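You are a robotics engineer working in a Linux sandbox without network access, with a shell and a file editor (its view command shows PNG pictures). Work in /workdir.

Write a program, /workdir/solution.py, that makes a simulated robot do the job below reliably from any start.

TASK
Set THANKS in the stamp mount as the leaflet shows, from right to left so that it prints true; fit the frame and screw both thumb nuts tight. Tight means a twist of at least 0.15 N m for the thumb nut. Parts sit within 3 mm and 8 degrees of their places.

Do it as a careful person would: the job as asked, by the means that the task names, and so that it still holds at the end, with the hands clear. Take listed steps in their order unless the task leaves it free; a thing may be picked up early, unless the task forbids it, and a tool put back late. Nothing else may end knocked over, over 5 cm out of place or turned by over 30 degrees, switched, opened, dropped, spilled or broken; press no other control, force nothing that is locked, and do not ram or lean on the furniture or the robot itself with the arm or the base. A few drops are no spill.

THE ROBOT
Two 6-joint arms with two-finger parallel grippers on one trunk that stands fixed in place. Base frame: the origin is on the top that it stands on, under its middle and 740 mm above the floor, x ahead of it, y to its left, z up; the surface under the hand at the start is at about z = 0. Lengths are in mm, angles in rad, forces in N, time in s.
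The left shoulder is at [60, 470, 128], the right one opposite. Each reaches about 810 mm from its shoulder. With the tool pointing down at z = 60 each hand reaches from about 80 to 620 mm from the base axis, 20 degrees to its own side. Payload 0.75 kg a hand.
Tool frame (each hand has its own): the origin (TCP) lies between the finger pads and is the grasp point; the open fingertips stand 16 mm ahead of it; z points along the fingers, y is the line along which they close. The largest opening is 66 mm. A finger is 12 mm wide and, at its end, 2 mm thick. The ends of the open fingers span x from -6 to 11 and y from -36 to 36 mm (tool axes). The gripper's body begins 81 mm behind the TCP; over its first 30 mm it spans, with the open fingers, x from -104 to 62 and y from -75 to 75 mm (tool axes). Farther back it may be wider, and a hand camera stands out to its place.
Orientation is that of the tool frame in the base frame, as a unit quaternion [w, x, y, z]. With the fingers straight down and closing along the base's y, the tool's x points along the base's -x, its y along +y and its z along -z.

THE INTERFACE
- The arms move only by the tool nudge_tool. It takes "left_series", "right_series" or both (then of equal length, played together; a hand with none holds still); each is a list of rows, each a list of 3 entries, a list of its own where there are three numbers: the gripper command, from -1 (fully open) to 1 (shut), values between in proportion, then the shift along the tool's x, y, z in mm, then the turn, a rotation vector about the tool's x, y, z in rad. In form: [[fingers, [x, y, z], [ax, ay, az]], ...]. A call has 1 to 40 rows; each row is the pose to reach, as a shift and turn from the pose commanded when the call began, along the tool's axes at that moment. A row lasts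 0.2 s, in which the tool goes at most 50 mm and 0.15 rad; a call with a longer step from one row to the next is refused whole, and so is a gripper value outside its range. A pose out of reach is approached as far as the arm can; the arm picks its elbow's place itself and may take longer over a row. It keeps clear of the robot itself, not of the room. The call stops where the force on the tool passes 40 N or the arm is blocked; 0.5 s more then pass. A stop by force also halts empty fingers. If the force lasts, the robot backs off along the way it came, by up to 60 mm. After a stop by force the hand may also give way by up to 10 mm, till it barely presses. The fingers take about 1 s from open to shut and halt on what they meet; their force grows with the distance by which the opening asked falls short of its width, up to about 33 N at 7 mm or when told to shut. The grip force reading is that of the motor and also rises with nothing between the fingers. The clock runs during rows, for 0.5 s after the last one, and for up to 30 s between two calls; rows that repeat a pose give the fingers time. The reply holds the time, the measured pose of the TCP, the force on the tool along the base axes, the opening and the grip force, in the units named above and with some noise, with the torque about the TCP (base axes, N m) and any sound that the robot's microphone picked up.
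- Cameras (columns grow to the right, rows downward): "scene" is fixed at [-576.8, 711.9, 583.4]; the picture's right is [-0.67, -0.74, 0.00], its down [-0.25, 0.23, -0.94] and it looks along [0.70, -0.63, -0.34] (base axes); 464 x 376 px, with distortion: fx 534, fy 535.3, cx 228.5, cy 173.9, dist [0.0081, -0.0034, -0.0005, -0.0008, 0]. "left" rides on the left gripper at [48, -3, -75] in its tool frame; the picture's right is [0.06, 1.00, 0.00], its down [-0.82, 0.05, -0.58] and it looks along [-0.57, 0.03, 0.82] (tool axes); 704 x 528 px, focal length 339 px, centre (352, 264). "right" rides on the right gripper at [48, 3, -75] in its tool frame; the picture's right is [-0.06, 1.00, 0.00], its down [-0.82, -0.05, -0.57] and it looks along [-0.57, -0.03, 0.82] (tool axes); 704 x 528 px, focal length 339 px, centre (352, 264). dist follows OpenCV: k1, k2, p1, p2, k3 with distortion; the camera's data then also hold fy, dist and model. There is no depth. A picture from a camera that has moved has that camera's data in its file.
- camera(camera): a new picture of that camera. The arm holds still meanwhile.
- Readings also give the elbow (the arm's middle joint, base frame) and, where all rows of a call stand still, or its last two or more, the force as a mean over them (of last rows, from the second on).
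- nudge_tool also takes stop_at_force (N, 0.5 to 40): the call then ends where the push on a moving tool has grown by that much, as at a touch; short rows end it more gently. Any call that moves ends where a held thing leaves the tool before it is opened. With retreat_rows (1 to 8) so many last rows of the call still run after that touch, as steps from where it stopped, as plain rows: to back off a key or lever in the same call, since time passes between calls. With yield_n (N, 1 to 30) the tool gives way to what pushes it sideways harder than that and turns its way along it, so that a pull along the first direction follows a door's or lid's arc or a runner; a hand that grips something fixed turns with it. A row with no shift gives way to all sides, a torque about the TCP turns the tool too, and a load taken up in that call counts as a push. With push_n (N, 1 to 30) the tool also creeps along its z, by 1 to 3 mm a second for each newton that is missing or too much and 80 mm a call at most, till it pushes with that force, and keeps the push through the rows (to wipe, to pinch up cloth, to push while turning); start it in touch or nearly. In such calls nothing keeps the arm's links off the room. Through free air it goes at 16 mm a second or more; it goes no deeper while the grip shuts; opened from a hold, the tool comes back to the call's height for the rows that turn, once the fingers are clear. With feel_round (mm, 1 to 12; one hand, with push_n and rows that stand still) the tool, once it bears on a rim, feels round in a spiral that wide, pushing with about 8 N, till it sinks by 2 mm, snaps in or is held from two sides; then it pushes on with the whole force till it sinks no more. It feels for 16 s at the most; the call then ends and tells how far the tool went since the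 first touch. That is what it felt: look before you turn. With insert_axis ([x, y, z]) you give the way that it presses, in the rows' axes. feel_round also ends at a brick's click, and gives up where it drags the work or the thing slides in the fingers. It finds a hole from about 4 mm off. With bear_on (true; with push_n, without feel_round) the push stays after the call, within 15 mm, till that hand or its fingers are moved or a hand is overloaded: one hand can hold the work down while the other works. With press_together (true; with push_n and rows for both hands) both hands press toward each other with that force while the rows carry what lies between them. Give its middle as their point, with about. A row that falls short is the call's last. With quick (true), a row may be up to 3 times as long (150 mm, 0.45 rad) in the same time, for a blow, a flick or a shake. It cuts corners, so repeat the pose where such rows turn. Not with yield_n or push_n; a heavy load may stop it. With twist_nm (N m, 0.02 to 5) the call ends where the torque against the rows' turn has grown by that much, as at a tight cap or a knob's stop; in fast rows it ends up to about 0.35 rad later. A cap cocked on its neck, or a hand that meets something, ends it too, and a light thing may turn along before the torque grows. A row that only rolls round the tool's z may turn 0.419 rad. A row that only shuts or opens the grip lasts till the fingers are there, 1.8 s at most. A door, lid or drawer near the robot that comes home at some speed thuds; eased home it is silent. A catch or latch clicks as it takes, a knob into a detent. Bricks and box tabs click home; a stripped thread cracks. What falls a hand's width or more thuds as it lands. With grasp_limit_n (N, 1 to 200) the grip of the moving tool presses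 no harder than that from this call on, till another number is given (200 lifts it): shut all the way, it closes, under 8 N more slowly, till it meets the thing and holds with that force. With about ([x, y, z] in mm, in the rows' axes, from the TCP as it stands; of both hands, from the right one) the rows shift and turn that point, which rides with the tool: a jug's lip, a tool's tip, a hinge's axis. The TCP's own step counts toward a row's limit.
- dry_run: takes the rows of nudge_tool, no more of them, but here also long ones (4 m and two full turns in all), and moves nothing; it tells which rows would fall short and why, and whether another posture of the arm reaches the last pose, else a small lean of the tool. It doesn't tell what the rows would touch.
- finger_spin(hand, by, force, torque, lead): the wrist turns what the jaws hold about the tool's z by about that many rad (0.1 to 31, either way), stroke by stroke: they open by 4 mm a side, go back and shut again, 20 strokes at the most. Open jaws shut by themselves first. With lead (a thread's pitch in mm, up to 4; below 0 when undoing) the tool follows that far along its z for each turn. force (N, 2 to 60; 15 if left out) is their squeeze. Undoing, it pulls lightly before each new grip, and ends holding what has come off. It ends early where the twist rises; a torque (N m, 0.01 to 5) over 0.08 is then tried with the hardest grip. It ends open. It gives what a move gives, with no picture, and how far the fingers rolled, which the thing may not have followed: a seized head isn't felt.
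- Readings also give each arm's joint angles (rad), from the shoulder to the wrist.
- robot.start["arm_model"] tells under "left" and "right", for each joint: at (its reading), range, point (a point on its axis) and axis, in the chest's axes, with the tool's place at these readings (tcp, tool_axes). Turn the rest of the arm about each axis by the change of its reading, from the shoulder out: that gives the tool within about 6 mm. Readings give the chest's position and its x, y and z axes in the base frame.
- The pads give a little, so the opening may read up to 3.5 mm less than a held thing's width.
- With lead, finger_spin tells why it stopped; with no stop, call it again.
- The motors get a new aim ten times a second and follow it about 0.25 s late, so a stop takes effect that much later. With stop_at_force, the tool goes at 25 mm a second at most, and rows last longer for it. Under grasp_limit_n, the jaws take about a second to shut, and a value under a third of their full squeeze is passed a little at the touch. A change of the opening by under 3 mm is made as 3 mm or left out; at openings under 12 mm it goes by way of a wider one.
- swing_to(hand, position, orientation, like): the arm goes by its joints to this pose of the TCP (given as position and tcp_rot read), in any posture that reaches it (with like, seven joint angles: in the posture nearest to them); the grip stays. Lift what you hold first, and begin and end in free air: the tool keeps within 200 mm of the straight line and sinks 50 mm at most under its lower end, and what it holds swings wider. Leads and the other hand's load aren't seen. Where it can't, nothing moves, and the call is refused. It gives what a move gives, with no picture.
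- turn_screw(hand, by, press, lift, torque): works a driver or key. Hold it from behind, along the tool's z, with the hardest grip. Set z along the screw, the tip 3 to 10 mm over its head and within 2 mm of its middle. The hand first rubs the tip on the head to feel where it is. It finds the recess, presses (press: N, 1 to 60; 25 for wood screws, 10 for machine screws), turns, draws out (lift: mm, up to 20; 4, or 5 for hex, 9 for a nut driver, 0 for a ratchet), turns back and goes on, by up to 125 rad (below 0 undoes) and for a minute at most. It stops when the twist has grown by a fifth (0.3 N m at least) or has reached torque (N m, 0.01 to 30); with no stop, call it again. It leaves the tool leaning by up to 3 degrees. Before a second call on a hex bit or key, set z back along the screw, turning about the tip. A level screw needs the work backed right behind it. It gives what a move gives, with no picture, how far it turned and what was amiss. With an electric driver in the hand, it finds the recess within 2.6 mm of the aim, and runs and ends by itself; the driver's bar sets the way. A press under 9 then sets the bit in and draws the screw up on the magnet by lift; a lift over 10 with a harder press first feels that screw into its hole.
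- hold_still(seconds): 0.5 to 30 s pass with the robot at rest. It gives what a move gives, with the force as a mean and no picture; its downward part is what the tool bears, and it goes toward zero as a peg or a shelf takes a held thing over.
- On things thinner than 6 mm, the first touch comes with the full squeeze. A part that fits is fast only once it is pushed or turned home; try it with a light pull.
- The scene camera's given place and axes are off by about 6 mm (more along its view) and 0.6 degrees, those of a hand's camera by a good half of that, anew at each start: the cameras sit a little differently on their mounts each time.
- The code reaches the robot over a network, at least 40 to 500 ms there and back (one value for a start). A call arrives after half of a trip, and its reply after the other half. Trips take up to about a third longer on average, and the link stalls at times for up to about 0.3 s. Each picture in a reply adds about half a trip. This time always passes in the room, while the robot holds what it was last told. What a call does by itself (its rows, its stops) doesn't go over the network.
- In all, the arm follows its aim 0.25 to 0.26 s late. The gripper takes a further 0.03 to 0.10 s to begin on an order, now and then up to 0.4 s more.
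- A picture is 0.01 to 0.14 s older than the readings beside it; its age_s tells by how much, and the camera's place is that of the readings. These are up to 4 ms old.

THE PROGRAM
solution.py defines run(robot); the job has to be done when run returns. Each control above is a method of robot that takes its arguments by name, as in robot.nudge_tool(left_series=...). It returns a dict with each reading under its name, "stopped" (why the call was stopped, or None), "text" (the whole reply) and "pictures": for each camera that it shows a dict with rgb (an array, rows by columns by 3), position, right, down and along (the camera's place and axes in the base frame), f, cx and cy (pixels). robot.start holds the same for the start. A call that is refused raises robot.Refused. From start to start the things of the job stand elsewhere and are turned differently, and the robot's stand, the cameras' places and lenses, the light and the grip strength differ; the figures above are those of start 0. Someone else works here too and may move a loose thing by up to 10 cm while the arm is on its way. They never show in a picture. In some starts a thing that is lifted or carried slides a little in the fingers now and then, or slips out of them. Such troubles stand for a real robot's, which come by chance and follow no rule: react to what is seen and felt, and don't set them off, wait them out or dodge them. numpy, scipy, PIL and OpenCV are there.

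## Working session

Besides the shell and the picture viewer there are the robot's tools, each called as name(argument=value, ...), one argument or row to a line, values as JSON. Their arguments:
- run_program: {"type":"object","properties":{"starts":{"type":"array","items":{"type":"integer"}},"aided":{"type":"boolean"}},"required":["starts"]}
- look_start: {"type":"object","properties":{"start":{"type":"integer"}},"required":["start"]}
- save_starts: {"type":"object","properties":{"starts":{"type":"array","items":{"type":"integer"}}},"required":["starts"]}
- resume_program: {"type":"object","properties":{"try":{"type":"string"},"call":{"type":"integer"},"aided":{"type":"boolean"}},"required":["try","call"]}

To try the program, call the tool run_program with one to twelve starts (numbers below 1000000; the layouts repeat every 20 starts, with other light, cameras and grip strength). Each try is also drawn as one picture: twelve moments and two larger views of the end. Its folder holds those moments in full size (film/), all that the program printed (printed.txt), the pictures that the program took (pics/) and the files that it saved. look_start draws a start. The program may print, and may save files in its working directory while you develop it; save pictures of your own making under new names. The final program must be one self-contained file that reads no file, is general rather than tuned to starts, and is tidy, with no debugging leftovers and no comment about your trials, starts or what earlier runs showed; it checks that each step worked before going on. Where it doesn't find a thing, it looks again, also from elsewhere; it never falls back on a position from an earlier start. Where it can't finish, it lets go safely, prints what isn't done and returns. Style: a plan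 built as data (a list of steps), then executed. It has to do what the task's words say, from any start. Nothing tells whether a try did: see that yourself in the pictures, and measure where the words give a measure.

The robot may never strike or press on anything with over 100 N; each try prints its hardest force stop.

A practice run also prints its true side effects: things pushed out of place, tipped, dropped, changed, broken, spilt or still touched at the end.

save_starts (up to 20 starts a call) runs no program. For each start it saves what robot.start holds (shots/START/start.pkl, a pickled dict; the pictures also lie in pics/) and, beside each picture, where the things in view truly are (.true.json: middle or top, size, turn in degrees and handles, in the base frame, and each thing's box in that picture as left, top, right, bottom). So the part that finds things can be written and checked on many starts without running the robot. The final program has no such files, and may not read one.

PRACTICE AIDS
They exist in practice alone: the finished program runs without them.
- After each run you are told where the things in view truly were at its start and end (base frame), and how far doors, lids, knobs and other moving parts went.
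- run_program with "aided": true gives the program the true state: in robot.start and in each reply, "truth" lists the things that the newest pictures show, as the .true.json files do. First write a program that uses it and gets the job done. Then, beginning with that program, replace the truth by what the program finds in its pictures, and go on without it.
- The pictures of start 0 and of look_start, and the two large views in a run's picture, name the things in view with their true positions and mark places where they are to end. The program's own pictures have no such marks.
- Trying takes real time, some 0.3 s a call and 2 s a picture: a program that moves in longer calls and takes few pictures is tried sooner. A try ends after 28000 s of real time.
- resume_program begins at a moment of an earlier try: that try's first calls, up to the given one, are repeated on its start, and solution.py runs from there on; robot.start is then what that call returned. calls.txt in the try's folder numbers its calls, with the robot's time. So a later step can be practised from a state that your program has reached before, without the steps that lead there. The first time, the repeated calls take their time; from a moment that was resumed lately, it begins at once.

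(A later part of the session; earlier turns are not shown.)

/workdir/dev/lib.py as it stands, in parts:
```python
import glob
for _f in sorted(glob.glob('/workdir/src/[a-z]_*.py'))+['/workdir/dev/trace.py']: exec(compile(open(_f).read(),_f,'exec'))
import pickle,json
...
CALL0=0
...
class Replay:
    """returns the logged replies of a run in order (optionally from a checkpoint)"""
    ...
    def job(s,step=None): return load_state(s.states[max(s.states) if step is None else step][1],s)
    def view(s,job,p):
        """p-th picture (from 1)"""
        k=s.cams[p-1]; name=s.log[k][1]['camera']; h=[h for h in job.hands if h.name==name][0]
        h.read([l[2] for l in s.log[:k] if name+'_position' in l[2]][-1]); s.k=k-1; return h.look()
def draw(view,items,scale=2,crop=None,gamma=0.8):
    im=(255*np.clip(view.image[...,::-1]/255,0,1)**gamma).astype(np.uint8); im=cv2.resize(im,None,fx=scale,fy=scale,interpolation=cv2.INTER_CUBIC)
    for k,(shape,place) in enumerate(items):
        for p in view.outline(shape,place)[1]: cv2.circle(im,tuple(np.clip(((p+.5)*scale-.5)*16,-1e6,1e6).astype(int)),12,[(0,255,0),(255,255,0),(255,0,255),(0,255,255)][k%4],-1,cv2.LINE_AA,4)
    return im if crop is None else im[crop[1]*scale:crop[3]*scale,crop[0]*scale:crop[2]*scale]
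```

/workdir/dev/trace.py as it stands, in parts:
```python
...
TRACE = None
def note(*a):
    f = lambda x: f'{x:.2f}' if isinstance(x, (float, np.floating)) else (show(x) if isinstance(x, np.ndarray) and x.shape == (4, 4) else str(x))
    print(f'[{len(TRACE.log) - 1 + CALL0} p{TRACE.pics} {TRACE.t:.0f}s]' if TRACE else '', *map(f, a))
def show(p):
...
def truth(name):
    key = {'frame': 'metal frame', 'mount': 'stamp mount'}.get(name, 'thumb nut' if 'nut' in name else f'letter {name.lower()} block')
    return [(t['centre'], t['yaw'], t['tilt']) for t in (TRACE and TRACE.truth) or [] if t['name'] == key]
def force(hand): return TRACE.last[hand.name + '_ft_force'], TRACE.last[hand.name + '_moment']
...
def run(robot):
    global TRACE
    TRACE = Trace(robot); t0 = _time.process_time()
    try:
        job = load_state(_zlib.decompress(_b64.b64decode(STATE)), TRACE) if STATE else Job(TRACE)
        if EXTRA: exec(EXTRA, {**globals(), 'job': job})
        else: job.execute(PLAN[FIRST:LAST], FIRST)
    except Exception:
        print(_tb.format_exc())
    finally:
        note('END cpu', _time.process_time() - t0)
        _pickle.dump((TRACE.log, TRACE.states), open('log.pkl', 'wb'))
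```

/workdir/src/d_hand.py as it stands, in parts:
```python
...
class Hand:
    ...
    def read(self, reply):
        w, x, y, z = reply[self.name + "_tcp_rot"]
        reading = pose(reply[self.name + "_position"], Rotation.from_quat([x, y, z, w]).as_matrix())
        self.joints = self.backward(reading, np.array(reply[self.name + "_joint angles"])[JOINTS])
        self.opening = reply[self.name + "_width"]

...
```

run_program(
  starts=[8,0,1],
  aided=true,
)

```text
start 8: the program ran to its end; ended at 176 s after 110 calls; force stops 0; side effects: none; picture: runs/012_start8/film.png
truly, at the start (base frame, mm): letter t block middle [97.0, -237.0, 14.0], turned 42.0 degrees; letter h block middle [477.0, -344.0, 14.0], turned 96.0 degrees; letter a block middle [253.0, 62.0, 14.0], turned 20.0 degrees; letter n block middle [151.0, -349.0, 14.0], turned 124.0 degrees; letter k block middle [366.0, -76.0, 14.0], turned 159.0 degrees; letter s block middle [282.0, -325.0, 14.0], turned -29.0 degrees; metal frame middle [176.0, -133.0, 14.0], turned -92.0 degrees; thumb nut middle [75.0, -76.0, 6.0], turned 138.0 degrees; thumb nut middle [398.0, -346.0, 6.0], turned 121.0 degrees; blue ribbon spool middle [392.0, 490.0, 42.0], turned 0.0 degrees; red ribbon spool middle [392.0, 438.0, 42.0], turned 0.0 degrees; green ribbon spool middle [392.0, 542.0, 42.0], turned 0.0 degrees; yellow ribbon spool middle [392.0, 386.0, 42.0], turned 0.0 degrees; leaflet middle [569.0, 490.0, 133.0], turned -90.0 degrees; orange ribbon spool middle [392.0, 594.0, 42.0], turned 0.0 degrees; spool rest middle [392.0, 490.0, 18.0], turned -90.0 degrees
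truly, at the end (base frame, mm): letter t block middle [285.0, -169.0, 32.0], turned -90.0 degrees; letter h block middle [285.0, -150.0, 32.0], turned -90.0 degrees; letter a block middle [285.0, -130.0, 32.0], turned -90.0 degrees; letter n block middle [151.0, -349.0, 14.0], turned 124.0 degrees; letter k block middle [366.0, -76.0, 14.0], turned 159.0 degrees; letter s block middle [282.0, -325.0, 14.0], turned -29.0 degrees; metal frame middle [176.0, -133.0, 14.0], turned -92.0 degrees; thumb nut middle [75.0, -76.0, 6.0], turned 138.0 degrees; thumb nut middle [398.0, -346.0, 6.0], turned 121.0 degrees; frame rest middle [176.0, -133.0, 6.0], turned -92.0 degrees; yellow ribbon spool middle [392.0, 386.0, 42.0], turned 0.0 degrees; red ribbon spool middle [392.0, 438.0, 42.0], turned 0.0 degrees; stamp mount middle [285.0, -121.0, 20.0], turned -90.0 degrees; dispenser cradle middle [285.0, 490.0, 29.0], turned -90.0 degrees; blue ribbon spool middle [392.0, 490.0, 42.0], turned 0.0 degrees; letter u block middle [385.0, -146.0, 14.0], turned -87.0 degrees
, -128.0, 43.0], -90.0, 1)] 20.70
[91 p24 147s] mount (-1.1 0.6 0.3 | 0.3 0.4 0.2) 102 0.84
[92 p24 150s]   lower (0.0 0.0 3.9 | 0.0 0.1 0.2) [0.5, 2.7, 2.9] [([286.0, -128.0, 39.0], -90.0, 0)]
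[93 p24 151s]   lower (-0.5 0.4 -0.1 | 0.1 0.2 0.0) [-1.3, 0.5, 3.3] [([286.0, -128.0, 35.0], -90.0, 0)]
[94 p24 153s] slid (0.2 -0.7 3.8 | 0.3 0.4 0.3) ([6.9, 10.8, -1.3], [-0.16, 0.06, 0.03]) [([284.0, -132.0, 36.0], -90.0, 0)]
[95 p24 154s] down (-1.3 0.0 -0.2 | 0.2 0.5 -0.2) ([-4.2, -7.5, 1.5], [-0.13, 0.12, 0.02]) [([285.0, -130.0, 32.0], -90.0, 0)]
[98 p25 157s] mount (-1.8 0.5 0.3 | 0.2 0.4 0.1) 154 0.87
[98 p25 157s] SET A (-0.5 0.5 0.4 | -0.2 0.2 -0.3) 80 0.55 [([285.0, -130.0, 32.0], -90.0, 0)] [([285.0, -121.0, 20.0], -90.0, 0)]
[98 p25 157s] ==== STEP 4 fit N
[98 p25 157s] approach N right 1.20 <157.0 -349.0 28.0 y35.0 t0.0,0.0> relay
[101 p26 164s] spot N <153.0 -349.7 0.5 y123.7 t0.5,-0.1> 131 0.83 0.99 [([151.0, -349.0, 14.0], 124.0, 0)]
[103 p26 168s] REPLY nudge_tool None ["right hand out of reach, approached as far as the arm can: row 3 (row 3: the arm would meet the robot's body; short by 4.0 mm and 0.0 rad)"]
[104 p26 169s] REPLY nudge_tool None ["right hand out of reach, approached as far as the arm can: row 2 (row 2: the arm would meet the robot's body; short by 6.0 mm and 0.0 rad)"]
[105 p26 170s] REPLY nudge_tool None ["right hand out of reach, approached as far as the arm can: row 1 (row 1: the arm would meet the robot's body; short by 3.0 mm and 0.0 rad)"]
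[106 p26 171s] REPLY nudge_tool None ["right hand out of reach, approached as far as the arm can: row 2 (row 2: the arm would meet the robot's body; short by 7.0 mm and 0.0 rad)"]
[107 p26 172s] REPLY nudge_tool None ["right hand out of reach, approached as far as the arm can: row 1 (row 1: the arm would meet the robot's body; short by 3.0 mm and 0.0 rad)"]
[107 p26 172s] settle off (0.8 -0.3 -9.9 | 0.1 -0.2 -0.1)
[107 p26 172s] take N (0.8 -0.3 -9.9 | 0.1 -0.2 -0.1) 29.70 0.00
Traceback (most recent call last):
  File "solution.py", line 1296, in run
    else: job.execute(PLAN[FIRST:LAST], FIRST)
          ~~~~~~~~~~~^^^^^^^^^^^^^^^^^^^^^^^^^
  File "solution.py", line 1239, in execute
    getattr(self, step)(*arguments)
    ~~~~~~~~~~~~~~~~~~~^^^^^^^^^^^^
  File "solution.py", line 1145, in fit
    load = self.take(name, move)
  File "solution.py", line 1080, in take
    raise Trouble(f"the grasp on {name} missed")
<run_path>.Trouble: the grasp on N missed

[110 p26 176s] END cpu 13.66

start 0: the program ran to its end; ended at 346 s after 187 calls; force stops 0; side effects: type frame is still touched; type frame does not stay where it was left; picture: runs/012_start0/film.png
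truly, at the start (base frame, mm): letter t block middle [159.0, -1.0, 14.0], turned 92.0 degrees; letter h block middle [392.0, 15.0, 14.0], turned 175.0 degrees; letter a block middle [437.0, 14.0, 14.0], turned 64.0 degrees; letter n block middle [452.0, -166.0, 14.0], turned 43.0 degrees; letter k block middle [319.0, 167.0, 14.0], turned 24.0 degrees; letter s block middle [248.0, 73.0, 14.0], turned -71.0 degrees; metal frame middle [237.0, -70.0, 14.0], turned -90.0 degrees; thumb nut middle [433.0, -49.0, 6.0], turned 167.0 degrees; thumb nut middle [398.0, -317.0, 6.0], turned -98.0 degrees; letter o block middle [439.0, 60.0, 14.0], turned -94.0 degrees; stamp mount middle [335.0, -70.0, 20.0], turned -90.0 degrees; letter u block middle [435.0, -96.0, 14.0], turned -87.0 degrees; frame rest middle [237.0, -70.0, 6.0], turned -90.0 degrees; leaflet middle [616.0, -20.0, 133.0], turned -89.0 degrees; wooden rod middle [238.0, 436.0, 20.0], turned 90.0 degrees; yellow ribbon spool middle [442.0, 436.0, 42.0], turned 0.0 degrees
truly, at the end (base frame, mm): letter t block middle [336.0, -119.0, 32.0], turned -90.0 degrees; letter h block middle [336.0, -100.0, 32.0], turned -90.0 degrees; letter a block middle [336.0, -81.0, 32.0], turned -90.0 degrees; letter n block middle [336.0, -63.0, 32.0], turned -90.0 degrees; letter k block middle [335.0, -43.0, 32.0], turned -90.0 degrees; letter s block middle [336.0, -23.0, 32.0], turned -90.0 degrees; metal frame middle [336.0, -70.0, 60.0], turned 90.0 degrees; thumb nut middle [433.0, -49.0, 6.0], turned 167.0 degrees; thumb nut middle [398.0, -317.0, 6.0], turned -98.0 degrees; stamp mount middle [336.0, -71.0, 20.0], turned -90.0 degrees; letter u block middle [435.0, -96.0, 14.0], turned -87.0 degrees;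 frame rest middle [237.0, -70.0, 6.0], turned -90.0 degrees; letter o block middle [439.0, 60.0, 14.0], turned -94.0 degrees; wooden rod middle [238.0, 436.0, 20.0], turned 90.0 degrees; rod rest middle [238.0, 433.0, 11.0], turned -90.0 degrees; leaflet middle [616.0, -20.0, 133.0], turned -89.0 degrees
.4,0.3> [([335.0, -25.0, 41.0], -90.0, 1)] 20.80
[165 p37 306s] mount (-0.7 0.1 0.1 | 0.0 -0.1 0.1) 139 0.86
[166 p37 309s]   lower (-0.9 0.4 5.9 | 0.2 0.1 -0.0) [8.5, 12.3, -0.5] [([336.0, -23.0, 40.0], -90.0, 1)]
[168 p38 310s] held S (-0.1 -0.1 0.1 | -0.2 0.1 -0.0) 97 0.88 <334.5 -24.9 29.1 y-90.8 t0.0,-0.4> [([336.0, -22.0, 43.0], -90.0, 1)] 20.80
[168 p38 310s] mount (-0.8 -0.8 -0.3 | 0.1 0.2 0.1) 137 0.88
[169 p38 313s]   lower (-1.1 -0.7 5.3 | -0.1 -0.0 0.0) [0.8, 2.6, 3.2] [([335.0, -24.0, 40.0], -90.0, 1)]
[170 p38 314s]   lower (-0.5 -0.4 1.0 | -0.1 -0.0 -0.0) [1.3, 1.7, 3.2] [([335.0, -24.0, 35.0], -90.0, 1)]
[171 p38 316s]   lower (-0.1 -0.6 -2.0 | -0.0 -0.1 -0.1) [-0.1, 1.2, 6.5] [([335.0, -25.0, 32.0], -90.0, 1)]
[172 p38 318s] slid (0.4 -0.5 1.0 | 0.0 0.3 0.1) ([8.3, 15.6, -0.3], [-0.23, 0.07, -0.02]) [([335.0, -25.0, 33.0], -90.0, 1)]
[173 p38 319s] down (-2.1 0.1 0.7 | 0.1 0.4 0.1) ([-7.5, -12.6, 1.0], [0.22, -0.03, 0.01]) [([336.0, -23.0, 32.0], -90.0, 1)]
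[176 p39 323s] mount (-1.0 -0.1 0.1 | -0.0 0.5 0.1) 187 0.84
[176 p39 323s] SET S (-1.4 0.3 0.4 | -0.1 0.0 0.3) 121 0.82 [([336.0, -23.0, 32.0], -90.0, 0)] [([336.0, -71.0, 20.0], -90.0, 0)]
[176 p39 323s] ==== STEP 7 fit frame
[176 p39 323s] approach frame right 0.00 <236.5 -76.0 27.3 y-90.9 t-0.1,0.1> direct
[179 p40 328s] spot frame <234.5 -71.0 12.5 y-0.9 t0.2,-0.2> 209 1.00 [([237.0, -70.0, 14.0], -90.0, 0)]
[182 p40 334s] take frame (-1.0 -0.7 0.6 | -0.0 -0.0 -0.0) 41.00 32.70
[187 p41 345s] held frame (-0.9 -0.6 0.3 | 0.1 0.5 -0.1) 178 0.92 <335.2 -73.8 57.5 y179.5 t-0.1,0.2> [([336.0, -70.0, 60.0], 90.0, 0)] 41.00
[187 p41 345s] mount (-0.8 2.4 -1.5 | -0.0 -0.0 -0.0) 0 0.00
Traceback (most recent call last):
  File "solution.py", line 1296, in run
    else: job.execute(PLAN[FIRST:LAST], FIRST)
          ~~~~~~~~~~~^^^^^^^^^^^^^^^^^^^^^^^^^
  File "solution.py", line 1239, in execute
    getattr(self, step)(*arguments)
    ~~~~~~~~~~~~~~~~~~~^^^^^^^^^^^^
  File "solution.py", line 1149, in fit
    {"frame": self.set_frame, "nut": self.set_nut}.get(kind_of(name), self.set_block)(load, move.seat)
    ~~~~~~~~~~~~~~~~~~~~~~~~~~~~~~~~~~~~~~~~~~~~~~~~~~~~~~~~~~~~~~~~~~~~~~~~~~~~~~~~~^^^^^^^^^^^^^^^^^
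  File "solution.py", line 1200, in set_frame
    mount = self.see_mount(self.inspect_load(load))
  File "solution.py", line 1110, in see_mount
    raise Trouble("the mount does not show where it was")
<run_path>.Trouble: the mount does not show where it was

[187 p41 345s] END cpu 23.96

start 1: the program ran to its end; ended at 314 s after 175 calls; force stops 0; side effects: type frame is still touched; picture: runs/012_start1/film.png
truly, at the start (base frame, mm): letter t block middle [387.0, -154.0, 14.0], turned -12.0 degrees; letter h block middle [97.0, -214.0, 14.0], turned -45.0 degrees; letter a block middle [414.0, -37.0, 14.0], turned -71.0 degrees; letter n block middle [251.0, -335.0, 14.0], turned -157.0 degrees; letter k block middle [378.0, 164.0, 14.0], turned -23.0 degrees; letter s block middle [86.0, 2.0, 14.0], turned -49.0 degrees; metal frame middle [185.0, -86.0, 14.0], turned -88.0 degrees; thumb nut middle [164.0, 128.0, 6.0], turned 116.0 degrees; thumb nut middle [195.0, 67.0, 6.0], turned -17.0 degrees; letter o block middle [389.0, 60.0, 14.0], turned -94.0 degrees; letter u block middle [385.0, -96.0, 14.0], turned -87.0 degrees; stamp mount middle [285.0, -70.0, 20.0], turned -90.0 degrees; frame rest middle [185.0, -86.0, 6.0], turned -88.0 degrees; leaflet middle [573.0, -132.0, 133.0], turned -90.0 degrees; yellow ribbon spool middle [392.0, 436.0, 42.0], turned 0.0 degrees
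truly, at the end (base frame, mm): letter t block middle [285.0, -119.0, 32.0], turned -90.0 degrees; letter h block middle [285.0, -100.0, 32.0], turned -90.0 degrees; letter a block middle [286.0, -82.0, 32.0], turned -90.0 degrees; letter n block middle [285.0, -63.0, 32.0], turned 90.0 degrees; letter k block middle [286.0, -44.0, 32.0], turned -90.0 degrees; letter s block middle [286.0, -24.0, 32.0], turned -90.0 degrees; metal frame middle [286.0, -72.0, 59.0], turned 89.0 degrees; thumb nut middle [164.0, 128.0, 6.0], turned 116.0 degrees; thumb nut middle [195.0, 67.0, 6.0], turned -17.0 degrees; stamp mount middle [285.0, -71.0, 20.0], turned -90.0 degrees; letter u block middle [385.0, -96.0, 14.0], turned -87.0 degrees; frame rest middle [185.0, -86.0, 6.0], turned -88.0 degrees; letter o block middle [389.0, 60.0, 14.0], turned -94.0 degrees; wooden rod middle [188.0, 436.0, 20.0], turned 90.0 degrees; rod rest middle [188.0, 433.0, 11.0], turned -90.0 degrees; leaflet middle [573.0, -132.0, 133.0], turned -90.0 degrees
1 0.2 -0.1) 20.90 33.30
[153 p35 274s] held S (-0.6 -0.6 0.1 | -0.1 -0.1 -0.2) 103 0.91 <288.8 -17.9 54.4 y-90.7 t-0.1,0.1> [([283.0, -18.0, 69.0], -90.0, 0)] 20.90
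[153 p35 274s] mount (-0.1 -2.1 0.1 | -0.4 0.2 0.0) 119 0.82
[156 p36 279s] held S (-0.1 0.2 0.6 | 0.4 -0.1 0.0) 100 0.88 <290.3 -24.5 29.7 y-90.2 t-0.1,0.6> [([285.0, -25.0, 44.0], -90.0, 0)] 20.90
[156 p36 279s] mount (0.1 -1.7 -0.2 | -0.4 0.2 0.0) 113 0.81
[157 p36 282s]   lower (0.2 -0.6 6.1 | -0.2 0.2 0.2) [-0.5, -1.5, 2.1] [([285.0, -25.0, 40.0], -90.0, 0)]
[158 p36 283s]   lower (0.3 -0.6 3.4 | -0.3 0.2 0.2) [0.5, 1.2, 4.3] [([285.0, -25.0, 37.0], -90.0, 1)]
[159 p36 285s]   lower (0.0 -0.3 -0.3 | -0.3 0.1 0.2) [0.5, 1.1, 3.8] [([285.0, -25.0, 33.0], -90.0, 1)]
[160 p36 286s] slid (0.4 -0.4 2.5 | -0.1 0.3 0.3) ([5.9, 15.3, -2.1], [-0.07, 0.06, 0.02]) [([285.0, -25.0, 34.0], -90.0, 0)]
[161 p36 288s] down (-0.9 0.2 1.2 | 0.2 0.3 -0.3) ([-5.6, -12.4, 1.9], [0.1, -0.01, -0.05]) [([286.0, -24.0, 32.0], -90.0, 0)]
[164 p37 291s] mount (0.2 -2.1 -0.2 | -0.3 0.4 -0.0) 165 0.86
[164 p37 291s] SET S (-0.5 0.3 0.6 | 0.4 0.1 -0.4) 117 0.92 [([286.0, -24.0, 32.0], -90.0, 0)] [([285.0, -71.0, 20.0], -90.0, 0)]
[164 p37 291s] ==== STEP 7 fit frame
[164 p37 291s] approach frame right 0.00 <190.5 -85.5 28.4 y-89.1 t-0.2,-0.0> direct
[167 p38 296s] spot frame <189.9 -84.8 12.0 y1.1 t0.1,0.2> 211 1.00 [([185.0, -86.0, 14.0], -88.0, 0)]
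[170 p38 302s] take frame (-0.2 -0.4 0.4 | -0.1 0.1 0.2) 41.00 32.60
[175 p39 313s] held frame (-0.4 0.8 0.0 | 0.2 -0.4 -0.1) 174 0.91 <290.1 -71.1 56.3 y179.0 t0.5,0.2> [([286.0, -72.0, 59.0], 89.0, 1)] 41.00
[175 p39 313s] mount (-0.8 -0.2 -0.1 | -0.0 0.0 0.1) 0 0.00
Traceback (most recent call last):
  File "solution.py", line 1296, in run
    else: job.execute(PLAN[FIRST:LAST], FIRST)
          ~~~~~~~~~~~^^^^^^^^^^^^^^^^^^^^^^^^^
  File "solution.py", line 1239, in execute
    getattr(self, step)(*arguments)
    ~~~~~~~~~~~~~~~~~~~^^^^^^^^^^^^
  File "solution.py", line 1149, in fit
    {"frame": self.set_frame, "nut": self.set_nut}.get(kind_of(name), self.set_block)(load, move.seat)
    ~~~~~~~~~~~~~~~~~~~~~~~~~~~~~~~~~~~~~~~~~~~~~~~~~~~~~~~~~~~~~~~~~~~~~~~~~~~~~~~~~^^^^^^^^^^^^^^^^^
  File "solution.py", line 1200, in set_frame
    mount = self.see_mount(self.inspect_load(load))
  File "solution.py", line 1110, in see_mount
    raise Trouble("the mount does not show where it was")
<run_path>.Trouble: the mount does not show where it was

[175 p39 313s] END cpu 22.06
```

```bash
cd /workdir && python3 - <<'E'
s=open('dev/trace.py').read()
s=s.replace("""    print(f'[{len(TRACE.log) - 1 + CALL0} p{TRACE.pics} {TRACE.t:.0f}s]' if TRACE else '', *map(f, a))""","""    if not TRACE: return print(*map(f, a))
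    print(f'[{len(TRACE.log) - 1 + CALL0} p{TRACE.pics} {TRACE.t:.0f}s]', *map(f, a), file=open('notes.txt', 'a'))""")
s=s.replace("print(_tb.format_exc())","note(_tb.format_exc()); print(_tb.format_exc()[-200:])")
s=s.replace("[(t['centre'], t['yaw'], t['tilt']) for","['{:.0f},{:.0f},{:.0f}/{:.0f}/{:.0f}'.format(*t['centre'], t['yaw'], t['tilt']) for")
open('dev/trace.py','w').write(s)
E
cat > /tmp/z.py <<'E'
exec(open('/workdir/dev/lib.py').read())
R=Replay('12/0'); job=R.job(7); a=R.view(job,41)
R=Replay('12/1'); job=R.job(7); b=R.view(job,37)
cv2.imwrite('/tmp/v.png',np.hstack([draw(a,[],3,(200,0,500,450)),draw(b,[],3,(200,0,500,450))]))
E
python3 /tmp/z.py; grep -h -E "REPLY|settle off" runs/012_start[01]/printed.txt | cut -c1-200
```

```text
(no output)
```

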